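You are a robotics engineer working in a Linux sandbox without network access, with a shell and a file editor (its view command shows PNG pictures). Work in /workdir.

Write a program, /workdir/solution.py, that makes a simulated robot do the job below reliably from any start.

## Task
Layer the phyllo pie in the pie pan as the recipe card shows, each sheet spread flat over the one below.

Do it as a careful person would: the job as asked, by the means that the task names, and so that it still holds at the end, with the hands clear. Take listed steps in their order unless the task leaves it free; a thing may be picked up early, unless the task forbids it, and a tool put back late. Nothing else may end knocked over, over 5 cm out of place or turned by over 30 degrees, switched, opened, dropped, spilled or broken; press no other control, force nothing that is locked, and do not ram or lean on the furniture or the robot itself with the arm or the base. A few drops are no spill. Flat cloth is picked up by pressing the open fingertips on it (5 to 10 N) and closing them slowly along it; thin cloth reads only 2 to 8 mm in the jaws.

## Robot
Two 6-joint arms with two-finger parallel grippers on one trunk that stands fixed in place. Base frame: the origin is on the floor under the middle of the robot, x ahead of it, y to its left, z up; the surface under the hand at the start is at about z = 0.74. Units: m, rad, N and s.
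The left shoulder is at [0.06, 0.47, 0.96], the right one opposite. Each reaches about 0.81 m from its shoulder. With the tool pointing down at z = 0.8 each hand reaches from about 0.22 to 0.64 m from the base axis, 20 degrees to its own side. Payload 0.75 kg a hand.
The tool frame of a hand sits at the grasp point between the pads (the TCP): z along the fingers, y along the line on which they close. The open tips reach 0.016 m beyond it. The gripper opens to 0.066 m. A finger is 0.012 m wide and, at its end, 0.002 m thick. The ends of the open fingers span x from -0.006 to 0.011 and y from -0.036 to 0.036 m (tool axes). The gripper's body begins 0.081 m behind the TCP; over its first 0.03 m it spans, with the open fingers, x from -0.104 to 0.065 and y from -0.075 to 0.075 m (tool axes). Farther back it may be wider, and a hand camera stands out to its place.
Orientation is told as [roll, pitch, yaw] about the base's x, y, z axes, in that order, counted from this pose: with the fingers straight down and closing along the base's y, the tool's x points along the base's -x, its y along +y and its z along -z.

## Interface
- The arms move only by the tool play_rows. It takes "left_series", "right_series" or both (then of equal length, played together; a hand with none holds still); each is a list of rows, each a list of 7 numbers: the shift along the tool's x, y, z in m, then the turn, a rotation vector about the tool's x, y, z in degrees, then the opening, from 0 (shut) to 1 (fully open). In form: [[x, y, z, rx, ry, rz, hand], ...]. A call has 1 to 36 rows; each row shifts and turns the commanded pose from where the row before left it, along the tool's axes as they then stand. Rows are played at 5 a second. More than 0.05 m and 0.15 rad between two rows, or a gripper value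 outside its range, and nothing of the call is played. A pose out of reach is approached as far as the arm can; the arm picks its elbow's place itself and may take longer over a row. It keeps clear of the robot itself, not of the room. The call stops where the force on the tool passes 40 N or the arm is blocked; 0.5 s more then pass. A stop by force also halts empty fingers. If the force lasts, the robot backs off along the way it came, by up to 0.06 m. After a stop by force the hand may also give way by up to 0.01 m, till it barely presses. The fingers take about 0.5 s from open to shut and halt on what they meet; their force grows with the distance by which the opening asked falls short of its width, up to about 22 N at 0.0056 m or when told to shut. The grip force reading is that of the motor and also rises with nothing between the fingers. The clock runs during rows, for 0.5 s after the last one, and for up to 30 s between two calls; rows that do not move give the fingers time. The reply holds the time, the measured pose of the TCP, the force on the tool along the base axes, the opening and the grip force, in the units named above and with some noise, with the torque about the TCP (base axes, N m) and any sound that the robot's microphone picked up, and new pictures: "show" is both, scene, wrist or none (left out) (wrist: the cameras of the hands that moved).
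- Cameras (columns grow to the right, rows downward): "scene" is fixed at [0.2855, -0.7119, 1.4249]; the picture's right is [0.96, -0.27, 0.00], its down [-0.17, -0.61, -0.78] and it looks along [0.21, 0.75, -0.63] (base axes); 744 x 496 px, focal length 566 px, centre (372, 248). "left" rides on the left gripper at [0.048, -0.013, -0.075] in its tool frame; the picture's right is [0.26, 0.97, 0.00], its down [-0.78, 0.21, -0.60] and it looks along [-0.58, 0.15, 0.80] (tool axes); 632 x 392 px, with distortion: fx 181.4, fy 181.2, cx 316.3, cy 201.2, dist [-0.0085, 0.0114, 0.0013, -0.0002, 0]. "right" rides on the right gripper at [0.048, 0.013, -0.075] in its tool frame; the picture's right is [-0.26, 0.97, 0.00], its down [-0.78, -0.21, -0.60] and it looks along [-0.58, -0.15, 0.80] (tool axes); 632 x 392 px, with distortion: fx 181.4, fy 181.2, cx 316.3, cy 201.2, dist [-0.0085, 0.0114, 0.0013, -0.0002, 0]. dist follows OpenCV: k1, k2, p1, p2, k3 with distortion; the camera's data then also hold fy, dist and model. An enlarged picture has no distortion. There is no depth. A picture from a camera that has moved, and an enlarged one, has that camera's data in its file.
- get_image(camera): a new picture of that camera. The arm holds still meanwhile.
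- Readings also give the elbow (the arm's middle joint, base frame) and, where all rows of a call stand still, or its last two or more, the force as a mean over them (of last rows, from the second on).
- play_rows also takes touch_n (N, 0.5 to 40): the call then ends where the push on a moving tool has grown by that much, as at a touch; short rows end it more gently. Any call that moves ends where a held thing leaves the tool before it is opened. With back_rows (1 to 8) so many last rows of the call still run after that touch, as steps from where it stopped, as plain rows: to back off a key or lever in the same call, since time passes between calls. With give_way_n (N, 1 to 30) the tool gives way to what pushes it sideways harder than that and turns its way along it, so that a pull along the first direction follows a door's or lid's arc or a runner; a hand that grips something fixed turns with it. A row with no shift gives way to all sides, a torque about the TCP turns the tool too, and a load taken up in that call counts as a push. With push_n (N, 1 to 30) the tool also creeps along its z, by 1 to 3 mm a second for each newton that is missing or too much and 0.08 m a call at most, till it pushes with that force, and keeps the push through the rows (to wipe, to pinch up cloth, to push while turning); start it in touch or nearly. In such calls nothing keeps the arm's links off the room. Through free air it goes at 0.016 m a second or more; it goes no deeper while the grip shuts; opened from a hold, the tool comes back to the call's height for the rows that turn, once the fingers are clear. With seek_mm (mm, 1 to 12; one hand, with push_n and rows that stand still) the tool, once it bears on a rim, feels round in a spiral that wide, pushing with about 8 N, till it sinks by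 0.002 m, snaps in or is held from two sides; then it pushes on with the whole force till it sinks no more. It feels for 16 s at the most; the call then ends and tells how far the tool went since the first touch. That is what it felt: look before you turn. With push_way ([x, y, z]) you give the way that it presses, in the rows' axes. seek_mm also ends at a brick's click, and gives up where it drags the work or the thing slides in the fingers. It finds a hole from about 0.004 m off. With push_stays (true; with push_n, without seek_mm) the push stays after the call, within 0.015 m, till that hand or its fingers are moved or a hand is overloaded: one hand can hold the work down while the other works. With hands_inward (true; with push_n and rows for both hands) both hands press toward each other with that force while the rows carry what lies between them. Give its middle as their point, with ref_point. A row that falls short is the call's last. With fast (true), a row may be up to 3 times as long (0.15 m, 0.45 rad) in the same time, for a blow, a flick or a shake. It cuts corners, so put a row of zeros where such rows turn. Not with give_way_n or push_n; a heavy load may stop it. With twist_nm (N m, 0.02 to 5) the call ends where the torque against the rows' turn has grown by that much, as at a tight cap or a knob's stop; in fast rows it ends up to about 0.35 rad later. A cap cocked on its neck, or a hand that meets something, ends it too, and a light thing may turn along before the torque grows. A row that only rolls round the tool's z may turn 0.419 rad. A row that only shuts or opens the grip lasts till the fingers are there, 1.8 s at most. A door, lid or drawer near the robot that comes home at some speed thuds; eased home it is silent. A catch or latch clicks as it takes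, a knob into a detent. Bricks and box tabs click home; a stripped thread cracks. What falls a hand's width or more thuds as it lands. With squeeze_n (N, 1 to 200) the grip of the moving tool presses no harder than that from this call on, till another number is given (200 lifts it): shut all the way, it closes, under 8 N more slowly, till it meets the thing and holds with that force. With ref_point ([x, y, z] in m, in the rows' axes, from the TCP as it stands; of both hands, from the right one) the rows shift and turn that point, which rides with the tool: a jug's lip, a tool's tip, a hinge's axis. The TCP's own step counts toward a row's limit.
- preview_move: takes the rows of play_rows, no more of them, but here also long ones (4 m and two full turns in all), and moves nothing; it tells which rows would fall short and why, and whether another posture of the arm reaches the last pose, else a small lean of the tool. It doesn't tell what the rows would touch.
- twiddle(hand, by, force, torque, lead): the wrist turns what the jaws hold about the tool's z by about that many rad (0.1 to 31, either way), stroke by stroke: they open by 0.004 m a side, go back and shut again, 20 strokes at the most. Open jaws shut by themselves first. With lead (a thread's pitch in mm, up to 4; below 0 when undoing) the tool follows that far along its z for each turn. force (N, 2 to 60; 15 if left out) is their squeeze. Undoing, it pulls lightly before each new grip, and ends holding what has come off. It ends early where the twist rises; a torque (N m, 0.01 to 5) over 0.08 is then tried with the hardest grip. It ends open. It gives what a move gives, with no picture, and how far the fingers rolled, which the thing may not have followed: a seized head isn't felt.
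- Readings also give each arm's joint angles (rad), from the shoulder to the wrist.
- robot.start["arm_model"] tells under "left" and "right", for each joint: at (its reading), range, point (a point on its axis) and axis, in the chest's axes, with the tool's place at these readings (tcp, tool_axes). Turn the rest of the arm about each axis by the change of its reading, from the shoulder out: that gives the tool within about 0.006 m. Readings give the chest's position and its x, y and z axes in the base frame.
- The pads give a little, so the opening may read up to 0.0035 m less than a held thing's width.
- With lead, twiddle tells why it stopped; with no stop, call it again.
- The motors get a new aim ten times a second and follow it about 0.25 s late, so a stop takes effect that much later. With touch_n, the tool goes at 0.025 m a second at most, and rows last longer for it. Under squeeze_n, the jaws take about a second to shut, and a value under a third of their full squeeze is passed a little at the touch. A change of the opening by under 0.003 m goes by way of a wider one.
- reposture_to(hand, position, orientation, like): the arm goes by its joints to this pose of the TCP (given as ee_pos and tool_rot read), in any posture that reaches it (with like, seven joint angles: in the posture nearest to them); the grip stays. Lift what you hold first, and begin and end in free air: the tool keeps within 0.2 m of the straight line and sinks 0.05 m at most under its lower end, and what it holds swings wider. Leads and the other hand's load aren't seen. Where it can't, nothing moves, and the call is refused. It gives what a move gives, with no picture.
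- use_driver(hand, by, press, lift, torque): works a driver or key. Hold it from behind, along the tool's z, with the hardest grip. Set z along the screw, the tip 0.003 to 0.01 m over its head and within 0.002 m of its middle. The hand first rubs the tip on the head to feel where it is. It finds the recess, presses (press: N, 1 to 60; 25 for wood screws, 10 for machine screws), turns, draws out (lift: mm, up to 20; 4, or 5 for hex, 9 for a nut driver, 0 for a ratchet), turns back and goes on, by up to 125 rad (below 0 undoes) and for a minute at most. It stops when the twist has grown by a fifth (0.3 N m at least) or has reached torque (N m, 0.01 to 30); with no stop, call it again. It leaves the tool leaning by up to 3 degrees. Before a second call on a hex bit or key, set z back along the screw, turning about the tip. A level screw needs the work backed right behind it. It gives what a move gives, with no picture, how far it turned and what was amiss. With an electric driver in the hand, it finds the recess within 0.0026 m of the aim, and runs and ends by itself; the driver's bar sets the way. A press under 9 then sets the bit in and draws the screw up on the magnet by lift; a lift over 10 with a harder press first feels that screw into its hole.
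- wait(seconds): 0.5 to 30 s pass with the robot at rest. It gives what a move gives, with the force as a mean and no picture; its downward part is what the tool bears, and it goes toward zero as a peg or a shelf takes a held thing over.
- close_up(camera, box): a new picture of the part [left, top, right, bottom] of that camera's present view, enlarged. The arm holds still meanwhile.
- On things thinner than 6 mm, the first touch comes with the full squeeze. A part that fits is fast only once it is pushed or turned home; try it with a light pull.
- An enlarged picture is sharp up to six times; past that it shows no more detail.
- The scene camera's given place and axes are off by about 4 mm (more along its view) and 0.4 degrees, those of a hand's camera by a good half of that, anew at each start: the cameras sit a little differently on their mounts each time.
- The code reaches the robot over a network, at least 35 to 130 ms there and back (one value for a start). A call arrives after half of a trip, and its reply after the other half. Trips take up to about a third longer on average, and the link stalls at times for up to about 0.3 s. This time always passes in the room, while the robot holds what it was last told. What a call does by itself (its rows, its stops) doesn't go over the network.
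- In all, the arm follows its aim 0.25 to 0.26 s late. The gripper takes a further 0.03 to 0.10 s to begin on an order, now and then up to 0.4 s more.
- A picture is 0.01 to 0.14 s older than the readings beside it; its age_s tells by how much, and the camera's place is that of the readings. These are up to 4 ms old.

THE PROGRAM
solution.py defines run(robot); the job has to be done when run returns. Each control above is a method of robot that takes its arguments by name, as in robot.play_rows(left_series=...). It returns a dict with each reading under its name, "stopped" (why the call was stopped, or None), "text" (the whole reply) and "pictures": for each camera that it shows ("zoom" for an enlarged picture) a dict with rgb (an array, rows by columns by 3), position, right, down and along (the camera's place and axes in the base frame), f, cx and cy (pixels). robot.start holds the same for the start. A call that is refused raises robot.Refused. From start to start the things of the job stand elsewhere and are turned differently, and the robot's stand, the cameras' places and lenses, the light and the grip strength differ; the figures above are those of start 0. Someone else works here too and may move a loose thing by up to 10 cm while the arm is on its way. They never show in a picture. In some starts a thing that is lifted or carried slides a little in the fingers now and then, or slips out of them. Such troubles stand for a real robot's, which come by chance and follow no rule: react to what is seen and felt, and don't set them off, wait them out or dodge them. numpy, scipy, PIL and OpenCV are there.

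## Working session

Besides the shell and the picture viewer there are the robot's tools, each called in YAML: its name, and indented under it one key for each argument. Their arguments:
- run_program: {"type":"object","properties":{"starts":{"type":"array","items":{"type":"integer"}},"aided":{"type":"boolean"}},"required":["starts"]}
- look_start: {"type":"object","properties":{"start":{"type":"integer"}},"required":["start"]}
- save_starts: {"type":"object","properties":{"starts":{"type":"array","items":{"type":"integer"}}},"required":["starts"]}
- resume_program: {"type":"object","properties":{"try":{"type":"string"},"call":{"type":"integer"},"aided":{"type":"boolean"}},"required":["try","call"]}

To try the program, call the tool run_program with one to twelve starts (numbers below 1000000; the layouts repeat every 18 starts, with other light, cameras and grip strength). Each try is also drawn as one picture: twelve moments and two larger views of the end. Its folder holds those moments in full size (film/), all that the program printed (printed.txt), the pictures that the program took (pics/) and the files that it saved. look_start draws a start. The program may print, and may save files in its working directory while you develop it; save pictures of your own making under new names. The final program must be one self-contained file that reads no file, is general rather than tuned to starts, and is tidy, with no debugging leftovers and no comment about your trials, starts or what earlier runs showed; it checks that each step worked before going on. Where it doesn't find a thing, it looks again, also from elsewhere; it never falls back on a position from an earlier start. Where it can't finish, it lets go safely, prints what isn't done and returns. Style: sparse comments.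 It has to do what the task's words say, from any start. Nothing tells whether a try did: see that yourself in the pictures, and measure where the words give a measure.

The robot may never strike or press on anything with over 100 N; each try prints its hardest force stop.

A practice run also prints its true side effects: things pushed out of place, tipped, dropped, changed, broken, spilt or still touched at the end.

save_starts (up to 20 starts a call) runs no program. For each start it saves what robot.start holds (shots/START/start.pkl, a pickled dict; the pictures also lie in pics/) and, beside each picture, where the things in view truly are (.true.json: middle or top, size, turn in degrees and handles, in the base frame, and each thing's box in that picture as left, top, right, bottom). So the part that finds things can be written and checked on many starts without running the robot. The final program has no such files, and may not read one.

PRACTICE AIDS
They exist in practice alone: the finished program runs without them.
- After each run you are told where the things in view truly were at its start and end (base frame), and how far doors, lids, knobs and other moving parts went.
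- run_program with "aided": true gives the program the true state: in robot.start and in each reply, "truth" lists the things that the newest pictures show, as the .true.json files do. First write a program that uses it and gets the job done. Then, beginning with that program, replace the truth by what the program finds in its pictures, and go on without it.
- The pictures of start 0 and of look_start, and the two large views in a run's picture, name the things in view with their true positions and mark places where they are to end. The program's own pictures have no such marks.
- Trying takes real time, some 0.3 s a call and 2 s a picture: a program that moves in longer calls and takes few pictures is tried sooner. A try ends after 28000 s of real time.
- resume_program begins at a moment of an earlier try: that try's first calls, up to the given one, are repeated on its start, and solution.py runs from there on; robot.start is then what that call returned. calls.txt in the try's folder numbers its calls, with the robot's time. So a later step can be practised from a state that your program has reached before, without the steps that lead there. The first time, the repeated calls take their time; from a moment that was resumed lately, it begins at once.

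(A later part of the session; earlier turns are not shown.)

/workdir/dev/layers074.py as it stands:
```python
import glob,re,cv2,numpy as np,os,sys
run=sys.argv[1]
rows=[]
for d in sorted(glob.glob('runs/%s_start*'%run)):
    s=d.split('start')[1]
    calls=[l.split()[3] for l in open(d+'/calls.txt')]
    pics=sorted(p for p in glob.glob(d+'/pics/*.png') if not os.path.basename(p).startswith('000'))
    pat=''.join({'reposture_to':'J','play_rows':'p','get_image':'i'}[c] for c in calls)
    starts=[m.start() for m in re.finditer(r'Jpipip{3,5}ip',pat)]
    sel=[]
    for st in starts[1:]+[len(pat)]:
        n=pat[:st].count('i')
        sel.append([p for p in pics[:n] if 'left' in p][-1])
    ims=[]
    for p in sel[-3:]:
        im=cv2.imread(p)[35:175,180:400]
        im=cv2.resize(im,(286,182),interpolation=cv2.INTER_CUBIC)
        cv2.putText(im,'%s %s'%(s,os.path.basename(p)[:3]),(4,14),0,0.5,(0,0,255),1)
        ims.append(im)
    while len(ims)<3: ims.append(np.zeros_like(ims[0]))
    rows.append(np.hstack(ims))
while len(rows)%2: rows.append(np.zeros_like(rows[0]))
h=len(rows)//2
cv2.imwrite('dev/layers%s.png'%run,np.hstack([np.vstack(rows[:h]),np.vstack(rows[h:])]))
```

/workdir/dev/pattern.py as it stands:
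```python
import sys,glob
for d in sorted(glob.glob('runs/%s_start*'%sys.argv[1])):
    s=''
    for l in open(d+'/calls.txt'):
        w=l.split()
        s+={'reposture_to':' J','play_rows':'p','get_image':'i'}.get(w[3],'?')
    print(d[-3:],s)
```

run_program:
  starts: [276,294,437,254,255,260,262,263,266,268,269,303]

```text
start 276: the program ran to its end; ended at 248 s after 142 calls; force stops 0; side effects: none; picture: runs/080_start276/film.png
truly, at the start (base frame, m): half phyllo sheet middle [0.429, -0.298, 0.77], its own corners [[0.354, -0.169, 0.763], [0.284, -0.333, 0.763], [0.506, -0.428, 0.77], [0.576, -0.264, 0.77]], 100% lying open; half phyllo sheet middle [0.443, -0.266, 0.77], its own corners [[0.368, -0.137, 0.762], [0.297, -0.3, 0.763], [0.52, -0.396, 0.771], [0.59, -0.232, 0.77]], 100% lying open; half phyllo sheet middle [0.457, -0.234, 0.77], its own corners [[0.382, -0.105, 0.762], [0.311, -0.268, 0.764], [0.533, -0.363, 0.771], [0.604, -0.2, 0.77]], 100% lying open; butter pat middle [0.442, 0.459, 0.745], turned -168.0 degrees; butter pat middle [0.336, 0.234, 0.745], turned -144.0 degrees; feta slice middle [0.513, 0.338, 0.753], turned 178.0 degrees; feta slice middle [0.306, 0.332, 0.745], turned -75.0 degrees; pie pan middle [0.418, 0.052, 0.752], turned -89.0 degrees; dough board middle [0.462, -0.274, 0.755], turned -113.0 degrees; filling board middle [0.511, 0.304, 0.744], turned -94.0 degrees
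truly, at the end (base frame, m): half phyllo sheet middle [0.415, 0.047, 0.755], its own corners [[0.299, 0.141, 0.753], [0.29, -0.035, 0.751], [0.531, -0.047, 0.744], [0.539, 0.13, 0.745]], 100% lying open; half phyllo sheet middle [0.423, 0.056, 0.748], its own corners [[0.303, 0.143, 0.754], [0.305, -0.033, 0.751], [0.543, -0.033, 0.744], [0.542, 0.145, 0.744]], 100% lying open; half phyllo sheet middle [0.413, 0.048, 0.744], its own corners [[0.299, 0.145, 0.746], [0.286, -0.032, 0.744], [0.528, -0.049, 0.744], [0.541, 0.128, 0.744]], 100% lying open; pie pan middle [0.418, 0.052, 0.752], turned -89.0 degrees
The pie is layered.

start 294: the program ran to its end; ended at 262 s after 146 calls; force stops 0; side effects: none; picture: runs/080_start294/film.png
truly, at the start (base frame, m): half phyllo sheet middle [0.429, -0.298, 0.77], its own corners [[0.354, -0.169, 0.763], [0.284, -0.333, 0.763], [0.506, -0.428, 0.77], [0.576, -0.264, 0.77]], 100% lying open; half phyllo sheet middle [0.443, -0.266, 0.77], its own corners [[0.368, -0.137, 0.762], [0.297, -0.301, 0.763], [0.52, -0.396, 0.771], [0.59, -0.232, 0.77]], 100% lying open; half phyllo sheet middle [0.457, -0.234, 0.77], its own corners [[0.381, -0.105, 0.762], [0.311, -0.268, 0.764], [0.533, -0.364, 0.771], [0.603, -0.2, 0.77]], 100% lying open; butter pat middle [0.442, 0.459, 0.745], turned -168.0 degrees; butter pat middle [0.336, 0.234, 0.745], turned -144.0 degrees; feta slice middle [0.513, 0.338, 0.753], turned 178.0 degrees; feta slice middle [0.306, 0.332, 0.745], turned -75.0 degrees; pie pan middle [0.418, 0.052, 0.752], turned -89.0 degrees; dough board middle [0.461, -0.274, 0.755], turned -113.0 degrees; filling board middle [0.511, 0.304, 0.744], turned -94.0 degrees
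truly, at the end (base frame, m): half phyllo sheet middle [0.417, 0.058, 0.757], its own corners [[0.309, 0.119, 0.803], [0.3, -0.035, 0.75], [0.541, -0.025, 0.744], [0.533, 0.152, 0.747]], 100% lying open; half phyllo sheet middle [0.412, 0.052, 0.75], its own corners [[0.317, 0.116, 0.783], [0.291, -0.034, 0.751], [0.53, -0.038, 0.745], [0.532, 0.14, 0.746]], 100% lying open; half phyllo sheet middle [0.419, 0.06, 0.744], its own corners [[0.291, 0.138, 0.75], [0.306, -0.039, 0.744], [0.548, -0.018, 0.744], [0.532, 0.16, 0.744]], 100% lying open; pie pan middle [0.418, 0.052, 0.752], turned -89.0 degrees
The pie is layered.

start 437: the program ran to its end; ended at 278 s after 160 calls; force stops 0; side effects: none; picture: runs/080_start437/film.png
truly, at the start (base frame, m): half phyllo sheet middle [0.387, -0.363, 0.77], its own corners [[0.263, -0.279, 0.763], [0.27, -0.457, 0.763], [0.512, -0.447, 0.77], [0.504, -0.269, 0.77]], 100% lying open; half phyllo sheet middle [0.385, -0.328, 0.77], its own corners [[0.262, -0.245, 0.762], [0.269, -0.422, 0.763], [0.51, -0.412, 0.771], [0.503, -0.234, 0.77]], 100% lying open; half phyllo sheet middle [0.384, -0.293, 0.77], its own corners [[0.26, -0.21, 0.762], [0.267, -0.387, 0.764], [0.509, -0.377, 0.771], [0.501, -0.199, 0.77]], 100% lying open; butter pat middle [0.285, 0.137, 0.745], turned -105.0 degrees; butter pat middle [0.583, 0.34, 0.753], turned -33.0 degrees; feta slice middle [0.321, 0.291, 0.745], turned -64.0 degrees; feta slice middle [0.578, 0.145, 0.753], turned -166.0 degrees; pie pan middle [0.472, -0.052, 0.752], turned -90.0 degrees; dough board middle [0.405, -0.327, 0.755], turned -88.0 degrees; filling board middle [0.511, 0.243, 0.744], turned -91.0 degrees
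truly, at the end (base frame, m): half phyllo sheet middle [0.475, -0.049, 0.755], its own corners [[0.356, 0.037, 0.773], [0.355, -0.136, 0.746], [0.595, -0.138, 0.745], [0.596, 0.038, 0.744]], 100% lying open; half phyllo sheet middle [0.466, -0.059, 0.748], its own corners [[0.355, 0.031, 0.771], [0.34, -0.136, 0.746], [0.577, -0.158, 0.745], [0.591, 0.02, 0.745]], 100% lying open; half phyllo sheet middle [0.481, -0.062, 0.744], its own corners [[0.364, 0.029, 0.753], [0.357, -0.147, 0.744], [0.6, -0.155, 0.744], [0.606, 0.023, 0.744]], 100% lying open; pie pan middle [0.472, -0.052, 0.752], turned -90.0 degrees
The pie is layered.

start 254: the program ran to its end; ended at 63 s after 48 calls; force stops 0; side effects: none; picture: runs/080_start254/film.png
truly, at the start (base frame, m): half phyllo sheet middle [0.453, -0.386, 0.77], its own corners [[0.371, -0.26, 0.763], [0.309, -0.427, 0.763], [0.535, -0.512, 0.77], [0.598, -0.345, 0.77]], 100% lying open; half phyllo sheet middle [0.465, -0.353, 0.77], its own corners [[0.384, -0.228, 0.762], [0.321, -0.394, 0.763], [0.548, -0.479, 0.771], [0.61, -0.312, 0.77]], 100% lying open; half phyllo sheet middle [0.477, -0.32, 0.77], its own corners [[0.396, -0.195, 0.762], [0.333, -0.361, 0.764], [0.56, -0.446, 0.771], [0.622, -0.28, 0.77]], 100% lying open; butter pat middle [0.304, 0.285, 0.745], turned 121.0 degrees; butter pat middle [0.556, 0.135, 0.753], turned 13.0 degrees; feta slice middle [0.357, 0.146, 0.751], turned -82.0 degrees; feta slice middle [0.428, 0.342, 0.75], turned -125.0 degrees; pie pan middle [0.455, -0.034, 0.752], turned -90.0 degrees; dough board middle [0.484, -0.36, 0.755], turned -111.0 degrees; filling board middle [0.489, 0.208, 0.744], turned -97.0 degrees
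truly, at the end (base frame, m): half phyllo sheet middle [0.453, -0.386, 0.77], its own corners [[0.371, -0.26, 0.763], [0.309, -0.427, 0.763], [0.535, -0.512, 0.77], [0.598, -0.345, 0.77]], 100% lying open; half phyllo sheet middle [0.465, -0.353, 0.77], its own corners [[0.384, -0.228, 0.763], [0.321, -0.394, 0.764], [0.548, -0.479, 0.77], [0.61, -0.313, 0.77]], 100% lying open; half phyllo sheet middle [0.419, -0.019, 0.751], its own corners [[0.387, 0.036, 0.802], [0.462, -0.067, 0.745], [0.533, -0.074, 0.744], [0.473, 0.077, 0.772]], 65% lying open; butter pat middle [0.304, 0.285, 0.745], turned 121.0 degrees; butter pat middle [0.556, 0.135, 0.753], turned 13.0 degrees; feta slice middle [0.357, 0.146, 0.751], turned -82.0 degrees; feta slice middle [0.428, 0.342, 0.75], turned -125.0 degrees; pie pan middle [0.455, -0.034, 0.752], turned -90.0 degrees
Stopped: cannot see the sheet lie spread in the pan. Not done: sheet, butter, sheet, feta, sheet.

start 255: the program ran to its end; ended at 260 s after 143 calls; force stops 0; side effects: none; picture: runs/080_start255/film.png
truly, at the start (base frame, m): half phyllo sheet middle [0.518, -0.382, 0.77], its own corners [[0.376, -0.333, 0.763], [0.429, -0.503, 0.763], [0.66, -0.431, 0.77], [0.607, -0.261, 0.77]], 100% lying open; half phyllo sheet middle [0.507, -0.349, 0.77], its own corners [[0.366, -0.299, 0.762], [0.418, -0.469, 0.763], [0.65, -0.398, 0.771], [0.597, -0.228, 0.77]], 100% lying open; half phyllo sheet middle [0.497, -0.315, 0.77], its own corners [[0.356, -0.266, 0.762], [0.408, -0.436, 0.764], [0.639, -0.364, 0.771], [0.586, -0.194, 0.77]], 100% lying open; butter pat middle [0.624, 0.325, 0.753], turned 116.0 degrees; butter pat middle [0.519, 0.26, 0.753], turned 132.0 degrees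; feta slice middle [0.625, 0.246, 0.753], turned 126.0 degrees; feta slice middle [0.361, 0.304, 0.745], turned -155.0 degrees; pie pan middle [0.516, -0.031, 0.752], turned -88.0 degrees; filling board middle [0.553, 0.241, 0.744], turned -85.0 degrees; dough board middle [0.526, -0.343, 0.755], turned -73.0 degrees
truly, at the end (base frame, m): half phyllo sheet middle [0.518, -0.034, 0.755], its own corners [[0.392, 0.045, 0.764], [0.405, -0.131, 0.745], [0.645, -0.112, 0.745], [0.631, 0.063, 0.748]], 100% lying open; half phyllo sheet middle [0.525, -0.033, 0.748], its own corners [[0.4, 0.047, 0.744], [0.413, -0.13, 0.745], [0.65, -0.114, 0.745], [0.639, 0.063, 0.744]], 100% lying open; half phyllo sheet middle [0.533, -0.036, 0.744], its own corners [[0.409, 0.049, 0.745], [0.415, -0.129, 0.744], [0.658, -0.12, 0.744], [0.651, 0.058, 0.744]], 100% lying open; pie pan middle [0.516, -0.031, 0.752], turned -88.0 degrees
The pie is layered.

start 260: the program ran to its end; ended at 272 s after 161 calls; force stops 0; side effects: none; picture: runs/080_start260/film.png
truly, at the start (base frame, m): half phyllo sheet middle [0.522, -0.358, 0.77], its own corners [[0.407, -0.262, 0.763], [0.397, -0.44, 0.763], [0.639, -0.454, 0.77], [0.649, -0.276, 0.77]], 100% lying open; half phyllo sheet middle [0.524, -0.323, 0.77], its own corners [[0.41, -0.228, 0.762], [0.399, -0.405, 0.763], [0.641, -0.419, 0.771], [0.651, -0.241, 0.77]], 100% lying open; half phyllo sheet middle [0.526, -0.288, 0.77], its own corners [[0.411, -0.193, 0.762], [0.401, -0.37, 0.764], [0.643, -0.384, 0.771], [0.653, -0.206, 0.77]], 100% lying open; butter pat middle [0.358, 0.191, 0.75], turned -44.0 degrees; butter pat middle [0.405, 0.131, 0.753], turned -3.0 degrees; feta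 slice middle [0.404, 0.354, 0.75], turned 81.0 degrees; feta slice middle [0.526, 0.308, 0.753], turned -128.0 degrees; pie pan middle [0.506, -0.039, 0.752], turned -92.0 degrees; dough board middle [0.544, -0.324, 0.755], turned -93.0 degrees; filling board middle [0.469, 0.234, 0.744], turned -81.0 degrees
truly, at the end (base frame, m): half phyllo sheet middle [0.507, -0.035, 0.755], its own corners [[0.382, 0.047, 0.756], [0.391, -0.129, 0.746], [0.631, -0.118, 0.745], [0.623, 0.058, 0.745]], 100% lying open; half phyllo sheet middle [0.505, -0.043, 0.748], its own corners [[0.389, 0.052, 0.75], [0.381, -0.126, 0.745], [0.621, -0.137, 0.748], [0.628, 0.04, 0.745]], 100% lying open; half phyllo sheet middle [0.51, -0.033, 0.745], its own corners [[0.385, 0.049, 0.748], [0.394, -0.129, 0.744], [0.637, -0.114, 0.744], [0.626, 0.063, 0.745]], 100% lying open; pie pan middle [0.505, -0.039, 0.752], turned -92.0 degrees
The pie is layered.

start 262: the program ran to its end; ended at 259 s after 142 calls; force stops 0; side effects: none; picture: runs/080_start262/film.png
truly, at the start (base frame, m): half phyllo sheet middle [0.472, -0.262, 0.77], its own corners [[0.387, -0.138, 0.763], [0.33, -0.307, 0.763], [0.558, -0.385, 0.77], [0.616, -0.217, 0.77]], 100% lying open; half phyllo sheet middle [0.484, -0.229, 0.77], its own corners [[0.399, -0.106, 0.762], [0.341, -0.274, 0.763], [0.57, -0.352, 0.771], [0.627, -0.184, 0.77]], 100% lying open; half phyllo sheet middle [0.495, -0.195, 0.77], its own corners [[0.41, -0.072, 0.762], [0.352, -0.241, 0.764], [0.581, -0.319, 0.771], [0.639, -0.151, 0.77]], 100% lying open; butter pat middle [0.449, 0.283, 0.753], turned -161.0 degrees; butter pat middle [0.602, 0.287, 0.745], turned -123.0 degrees; feta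 slice middle [0.561, 0.392, 0.751], turned 132.0 degrees; feta slice middle [0.371, 0.487, 0.75], turned -51.0 degrees; pie pan middle [0.534, 0.085, 0.752], turned -97.0 degrees; filling board middle [0.441, 0.361, 0.744], turned -90.0 degrees; dough board middle [0.503, -0.235, 0.755], turned -109.0 degrees
truly, at the end (base frame, m): half phyllo sheet middle [0.531, 0.082, 0.756], its own corners [[0.424, 0.184, 0.775], [0.399, 0.01, 0.755], [0.639, -0.021, 0.744], [0.662, 0.154, 0.745]], 100% lying open; half phyllo sheet middle [0.531, 0.081, 0.75], its own corners [[0.428, 0.177, 0.771], [0.399, 0.012, 0.754], [0.635, -0.025, 0.744], [0.663, 0.15, 0.745]], 100% lying open; half phyllo sheet middle [0.539, 0.093, 0.744], its own corners [[0.424, 0.189, 0.747], [0.412, 0.012, 0.744], [0.655, -0.004, 0.744], [0.666, 0.174, 0.744]], 100% lying open; pie pan middle [0.534, 0.085, 0.752], turned -97.0 degrees
The pie is layered.

start 263: the program ran to its end; ended at 262 s after 143 calls; force stops 0; side effects: none; picture: runs/080_start263/film.png
truly, at the start (base frame, m): half phyllo sheet middle [0.527, -0.33, 0.77], its own corners [[0.388, -0.275, 0.763], [0.434, -0.447, 0.763], [0.667, -0.385, 0.77], [0.622, -0.213, 0.77]], 100% lying open; half phyllo sheet middle [0.518, -0.296, 0.77], its own corners [[0.38, -0.241, 0.762], [0.425, -0.413, 0.763], [0.658, -0.351, 0.771], [0.613, -0.179, 0.77]], 100% lying open; half phyllo sheet middle [0.509, -0.262, 0.77], its own corners [[0.37, -0.207, 0.762], [0.416, -0.379, 0.764], [0.649, -0.317, 0.771], [0.604, -0.145, 0.77]], 100% lying open; butter pat middle [0.554, 0.423, 0.745], turned 11.0 degrees; butter pat middle [0.571, 0.327, 0.753], turned 43.0 degrees; feta slice middle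 [0.344, 0.306, 0.745], turned -21.0 degrees; feta slice middle [0.44, 0.23, 0.753], turned 20.0 degrees; pie pan middle [0.472, 0.033, 0.752], turned -88.0 degrees; dough board middle [0.538, -0.291, 0.755], turned -75.0 degrees; filling board middle [0.5, 0.27, 0.744], turned -90.0 degrees
truly, at the end (base frame, m): half phyllo sheet middle [0.472, 0.036, 0.758], its own corners [[0.346, 0.112, 0.771], [0.36, -0.063, 0.755], [0.599, -0.041, 0.744], [0.585, 0.136, 0.757]], 100% lying open; half phyllo sheet middle [0.47, 0.028, 0.749], its own corners [[0.353, 0.117, 0.76], [0.351, -0.059, 0.745], [0.588, -0.063, 0.745], [0.591, 0.115, 0.749]], 100% lying open; half phyllo sheet middle [0.475, 0.022, 0.744], its own corners [[0.356, 0.112, 0.752], [0.353, -0.065, 0.744], [0.596, -0.069, 0.744], [0.598, 0.109, 0.744]], 100% lying open; pie pan middle [0.472, 0.033, 0.752], turned -88.0 degrees
The pie is layered.

start 266: the program ran to its end; ended at 264 s after 144 calls; force stops 0; side effects: none; picture: runs/080_start266/film.png
truly, at the start (base frame, m): half phyllo sheet middle [0.446, -0.266, 0.77], its own corners [[0.336, -0.164, 0.763], [0.317, -0.341, 0.763], [0.557, -0.368, 0.77], [0.577, -0.191, 0.77]], 100% lying open; half phyllo sheet middle [0.45, -0.231, 0.77], its own corners [[0.34, -0.13, 0.762], [0.321, -0.306, 0.763], [0.561, -0.333, 0.771], [0.58, -0.156, 0.77]], 100% lying open; half phyllo sheet middle [0.454, -0.196, 0.77], its own corners [[0.344, -0.095, 0.762], [0.324, -0.272, 0.764], [0.565, -0.298, 0.771], [0.584, -0.121, 0.77]], 100% lying open; butter pat middle [0.394, 0.444, 0.745], turned 80.0 degrees; butter pat middle [0.581, 0.396, 0.753], turned 77.0 degrees; feta slice middle [0.667, 0.373,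 0.752], turned 24.0 degrees; feta slice middle [0.436, 0.303, 0.75], turned -120.0 degrees; pie pan middle [0.509, 0.073, 0.752], turned -98.0 degrees; dough board middle [0.47, -0.233, 0.755], turned -96.0 degrees; filling board middle [0.56, 0.367, 0.744], turned -81.0 degrees
truly, at the end (base frame, m): half phyllo sheet middle [0.515, 0.083, 0.755], its own corners [[0.399, 0.178, 0.755], [0.391, 0.001, 0.75], [0.63, -0.011, 0.745], [0.64, 0.164, 0.755]], 100% lying open; half phyllo sheet middle [0.509, 0.074, 0.749], its own corners [[0.401, 0.178, 0.748], [0.378, 0.002, 0.749], [0.615, -0.031, 0.744], [0.64, 0.146, 0.745]], 100% lying open; half phyllo sheet middle [0.52, 0.082, 0.744], its own corners [[0.403, 0.176, 0.744], [0.394, 0.0, 0.744], [0.636, -0.014, 0.744], [0.645, 0.163, 0.752]], 100% lying open; pie pan middle [0.509, 0.073, 0.752], turned -98.0 degrees
The pie is layered.

start 268: the program ran to its end; ended at 265 s after 145 calls; force stops 0; side effects: none; picture: runs/080_start268/film.png
truly, at the start (base frame, m): half phyllo sheet middle [0.414, -0.272, 0.77], its own corners [[0.293, -0.184, 0.763], [0.294, -0.362, 0.763], [0.536, -0.361, 0.77], [0.535, -0.183, 0.77]], 100% lying open; half phyllo sheet middle [0.414, -0.237, 0.77], its own corners [[0.294, -0.149, 0.762], [0.294, -0.327, 0.763], [0.536, -0.326, 0.771], [0.535, -0.148, 0.77]], 100% lying open; half phyllo sheet middle [0.414, -0.202, 0.77], its own corners [[0.293, -0.114, 0.762], [0.294, -0.292, 0.764], [0.535, -0.291, 0.771], [0.535, -0.113, 0.77]], 100% lying open; butter pat middle [0.307, 0.503, 0.745], turned -55.0 degrees; butter pat middle [0.599, 0.248, 0.745], turned 128.0 degrees; feta slice middle [0.449, 0.488, 0.751], turned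 -121.0 degrees; feta slice middle [0.312, 0.26, 0.75], turned -107.0 degrees; pie pan middle [0.483, 0.081, 0.752], turned -88.0 degrees; dough board middle [0.434, -0.237, 0.755], turned -90.0 degrees; filling board middle [0.45, 0.37, 0.744], turned -90.0 degrees
truly, at the end (base frame, m): half phyllo sheet middle [0.486, 0.084, 0.754], its own corners [[0.363, 0.169, 0.749], [0.369, -0.008, 0.745], [0.609, -0.001, 0.744], [0.602, 0.176, 0.745]], 100% lying open; half phyllo sheet middle [0.488, 0.087, 0.747], its own corners [[0.364, 0.166, 0.748], [0.378, -0.01, 0.745], [0.61, 0.005, 0.745], [0.6, 0.183, 0.744]], 100% lying open; half phyllo sheet middle [0.495, 0.081, 0.744], its own corners [[0.368, 0.16, 0.746], [0.381, -0.017, 0.744], [0.623, 0.002, 0.744], [0.609, 0.18, 0.744]], 100% lying open; pie pan middle [0.483, 0.081, 0.752], turned -88.0 degrees
The pie is layered.

start 269: the program ran to its end; ended at 262 s after 142 calls; force stops 0; side effects: none; picture: runs/080_start269/film.png
truly, at the start (base frame, m): half phyllo sheet middle [0.418, -0.413, 0.77], its own corners [[0.307, -0.313, 0.763], [0.289, -0.49, 0.763], [0.53, -0.514, 0.77], [0.548, -0.337, 0.77]], 100% lying open; half phyllo sheet middle [0.422, -0.379, 0.77], its own corners [[0.311, -0.278, 0.762], [0.293, -0.455, 0.763], [0.533, -0.48, 0.771], [0.551, -0.302, 0.77]], 100% lying open; half phyllo sheet middle [0.425, -0.344, 0.77], its own corners [[0.315, -0.243, 0.762], [0.296, -0.42, 0.764], [0.537, -0.445, 0.771], [0.555, -0.268, 0.77]], 100% lying open; butter pat middle [0.504, 0.109, 0.749], turned 24.0 degrees; butter pat middle [0.353, 0.167, 0.745], turned -41.0 degrees; feta slice middle [0.483, 0.372, 0.75], turned 106.0 degrees; feta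 slice middle [0.616, 0.34, 0.75], turned -137.0 degrees; pie pan middle [0.412, -0.073, 0.752], turned -96.0 degrees; dough board middle [0.442, -0.381, 0.755], turned -96.0 degrees; filling board middle [0.519, 0.228, 0.744], turned -103.0 degrees
truly, at the end (base frame, m): half phyllo sheet middle [0.41, -0.07, 0.755], its own corners [[0.292, 0.022, 0.76], [0.288, -0.154, 0.745], [0.527, -0.161, 0.746], [0.531, 0.015, 0.745]], 100% lying open; half phyllo sheet middle [0.413, -0.072, 0.748], its own corners [[0.301, 0.024, 0.757], [0.288, -0.152, 0.745], [0.525, -0.171, 0.746], [0.539, 0.007, 0.744]], 100% lying open; half phyllo sheet middle [0.414, -0.081, 0.744], its own corners [[0.302, 0.017, 0.755], [0.286, -0.158, 0.744], [0.528, -0.18, 0.744], [0.543, -0.003, 0.744]], 100% lying open; pie pan middle [0.412, -0.073, 0.752], turned -96.0 degrees
The pie is layered.

start 303: the program ran to its end; ended at 273 s after 147 calls; force stops 0; side effects: none; picture: runs/080_start303/film.png
truly, at the start (base frame, m): half phyllo sheet middle [0.429, -0.299, 0.77], its own corners [[0.291, -0.24, 0.763], [0.333, -0.413, 0.763], [0.568, -0.357, 0.77], [0.526, -0.184, 0.77]], 100% lying open; half phyllo sheet middle [0.421, -0.265, 0.77], its own corners [[0.284, -0.206, 0.762], [0.324, -0.379, 0.763], [0.56, -0.323, 0.771], [0.518, -0.15, 0.77]], 100% lying open; half phyllo sheet middle [0.413, -0.231, 0.77], its own corners [[0.275, -0.172, 0.762], [0.316, -0.345, 0.764], [0.552, -0.289, 0.771], [0.51, -0.116, 0.77]], 100% lying open; butter pat middle [0.603, 0.35, 0.751], turned 75.0 degrees; butter pat middle [0.307, 0.343, 0.745], turned -123.0 degrees; feta slice middle [0.409, 0.363, 0.753], turned 157.0 degrees; feta slice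 middle [0.528, 0.264, 0.753], turned 94.0 degrees; pie pan middle [0.444, 0.071, 0.752], turned -94.0 degrees; dough board middle [0.44, -0.26, 0.755], turned -77.0 degrees; filling board middle [0.489, 0.357, 0.744], turned -115.0 degrees
truly, at the end (base frame, m): half phyllo sheet middle [0.439, 0.082, 0.756], its own corners [[0.328, 0.169, 0.783], [0.314, 0.001, 0.748], [0.555, -0.012, 0.744], [0.564, 0.163, 0.759]], 100% lying open; half phyllo sheet middle [0.444, 0.086, 0.75], its own corners [[0.329, 0.162, 0.778], [0.323, -0.002, 0.748], [0.565, -0.002, 0.745], [0.562, 0.172, 0.765]], 100% lying open; half phyllo sheet middle [0.453, 0.078, 0.745], its own corners [[0.333, 0.166, 0.754], [0.332, -0.011, 0.744], [0.575, -0.011, 0.744], [0.575, 0.167, 0.744]], 100% lying open; butter pat middle [0.436, 0.0, 0.749], turned 92.0 degrees; pie pan middle [0.444, 0.071, 0.752], turned -94.0 degrees
The pie is layered.
```

```bash
cd /workdir && python3 dev/pattern.py 080; python3 dev/layers074.py 080; ls runs/080_start254 runs/080_start254/pics; cat runs/080_start254/printed.txt; cut -c1-220 runs/080_start254/calls.txt
```

```text
254  Jp Jpii Jpipippppipppppp Jpii Jp Jpii Jp Jpii Jp Jpii Jp Jp
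255  Jp Jpii Jpipippppipppppp Jpiiii Jpipipppppppp Jpii Jpipipppppppp Jpiiii Jpipippppipppppp Jpiiii Jpipippppppppp Jpii Jpipipppppppp Jpiiii Jpipippppipppppp Jpii
260  Jp Jpii Jpipippppipppppp Jpiiii Jpipippppppppp Jpii Jpipippppppppp Jpiiii Jpipippppipppppp Jpiiii Jpipipppppppp Jpii Jpipip Jp Jpii Jpipippppppppp Jpii Jp Jpii Jpipippppipppppp Jpii
262  Jp Jpii Jpipippppipppppp Jpiiii Jpipipppppppp Jpii Jpipipppppppp Jpiiii Jpipippppipppppp Jpiiii Jpipipppppppp Jpii Jpipipppppppp Jpiiii Jpipippppipppppp Jpii
263  Jp Jpii Jpipippppipppppp Jpiiii Jpipipppppppp Jpii Jpipipppppppp Jpiiii Jpipippppipppppp Jpiiii Jpipipppppppp Jpii Jpipippppppppp Jpiiii Jpipippppipppppp Jpii
266  Jp Jpii Jpipippppipppppp Jpiiii Jpipippppppppp Jpii Jpipippppppppp Jpiiii Jpipippppipppppp Jpiiii Jpipipppppppp Jpii Jpipipppppppp Jpiiii Jpipippppipppppp Jpii
268  Jp Jpii Jpipippppipppppp Jpiiii Jpipippppppppp Jpii Jpipipppppppp Jpiiii Jpipippppipppppp Jpiiii Jpipippppppppp Jpii Jpipippppppppp Jpiiii Jpipippppipppppp Jpii
269  Jp Jpii Jpipippppipppppp Jpiiii Jpipipppppppp Jpii Jpipipppppppp Jpiiii Jpipippppipppppp Jpiiii Jpipipppppppp Jpii Jpipipppppppp Jpiiii Jpipippppipppppp Jpii
276  Jp Jpii Jpipippppipppppp Jpiiii Jpipipppppppp Jpii Jpipipppppppp Jpiiii Jpipippppipppppp Jpiiii Jpipipppppppp Jpii Jpipipppppppp Jpiiii Jpipippppipppppp Jpii
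294  Jp Jpii Jpipippppipppppp Jpiiii Jpipipppppppp Jpii Jpipippppppppp Jpiiii Jpipippppipppppp Jpiiii Jpipipppppppppp Jpii Jpipippppppppp Jpiiii Jpipippppipppppp Jpii
303  Jp Jpii Jpipippppipppppp Jpiiii Jpipippppppppp Jpii Jpipippppppppp Jpiiii Jpipippppipppppp Jpiiii Jpipipppppppppp Jpii Jpipippppppppp Jpiiii Jpipippppipppppp Jpii
437  Jp Jpii Jpipippppipppppp Jpiiii Jpipip Jp Jpii Jpipippppppppp Jpii Jpipipppppppp Jpii Jp Jpii Jpipippppipppppp Jpiiii Jpipippppppppp Jpii Jpipipppppppp Jpiiii Jpipippppipppppp Jpii
runs/080_start254:
calls.txt
film
film.png
pics
printed.txt
solution.py

runs/080_start254/pics:
000_left.json
000_left.png
000_right.json
000_right.png
000_scene.json
000_scene.png
006_left.json
006_left.png
007_right.json
007_right.png
011_right.json
011_right.png
013_right.json
013_right.png
020_left.json
020_left.png
031_left.json
031_left.png
033_right.json
033_right.png
038_left.json
038_left.png
039_right.json
039_right.png
045_left.json
045_left.png
046_right.json
046_right.png
052_left.json
052_left.png
053_right.json
053_right.png
Stopped: cannot see the sheet lie spread in the pan. Not done: sheet, butter, sheet, feta, sheet.
1 1.4 s reposture_to
2 2.6 s play_rows
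3 4.0 s reposture_to
4 5.2 s play_rows
5 5.3 s get_image
6 5.4 s get_image
7 11.2 s reposture_to
8 13.1 s play_rows
9 13.2 s get_image
10 15.1 s play_rows
11 15.2 s get_image
12 17.1 s play_rows
13 18.7 s play_rows
14 22.1 s play_rows
15 23.1 s play_rows
16 23.3 s get_image
17 26.9 s play_rows
18 31.0 s play_rows
19 33.8 s play_rows
20 35.2 s play_rows
21 37.0 s play_rows
22 39.0 s play_rows
23 41.0 s reposture_to
24 42.0 s play_rows
25 42.1 s get_image
26 42.3 s get_image
27 44.2 s reposture_to
28 45.0 s play_rows
29 46.0 s reposture_to
30 46.8 s play_rows
31 46.9 s get_image
32 47.1 s get_image
33 49.5 s reposture_to
34 50.3 s play_rows
35 51.6 s reposture_to
36 52.5 s play_rows
37 52.6 s get_image
38 52.7 s get_image
39 54.9 s reposture_to
40 55.7 s play_rows
41 56.9 s reposture_to
42 57.8 s play_rows
43 57.9 s get_image
44 58.0 s get_image
45 60.3 s reposture_to
46 61.1 s play_rows
47 62.5 s reposture_to
48 63.3 s play_rows
```

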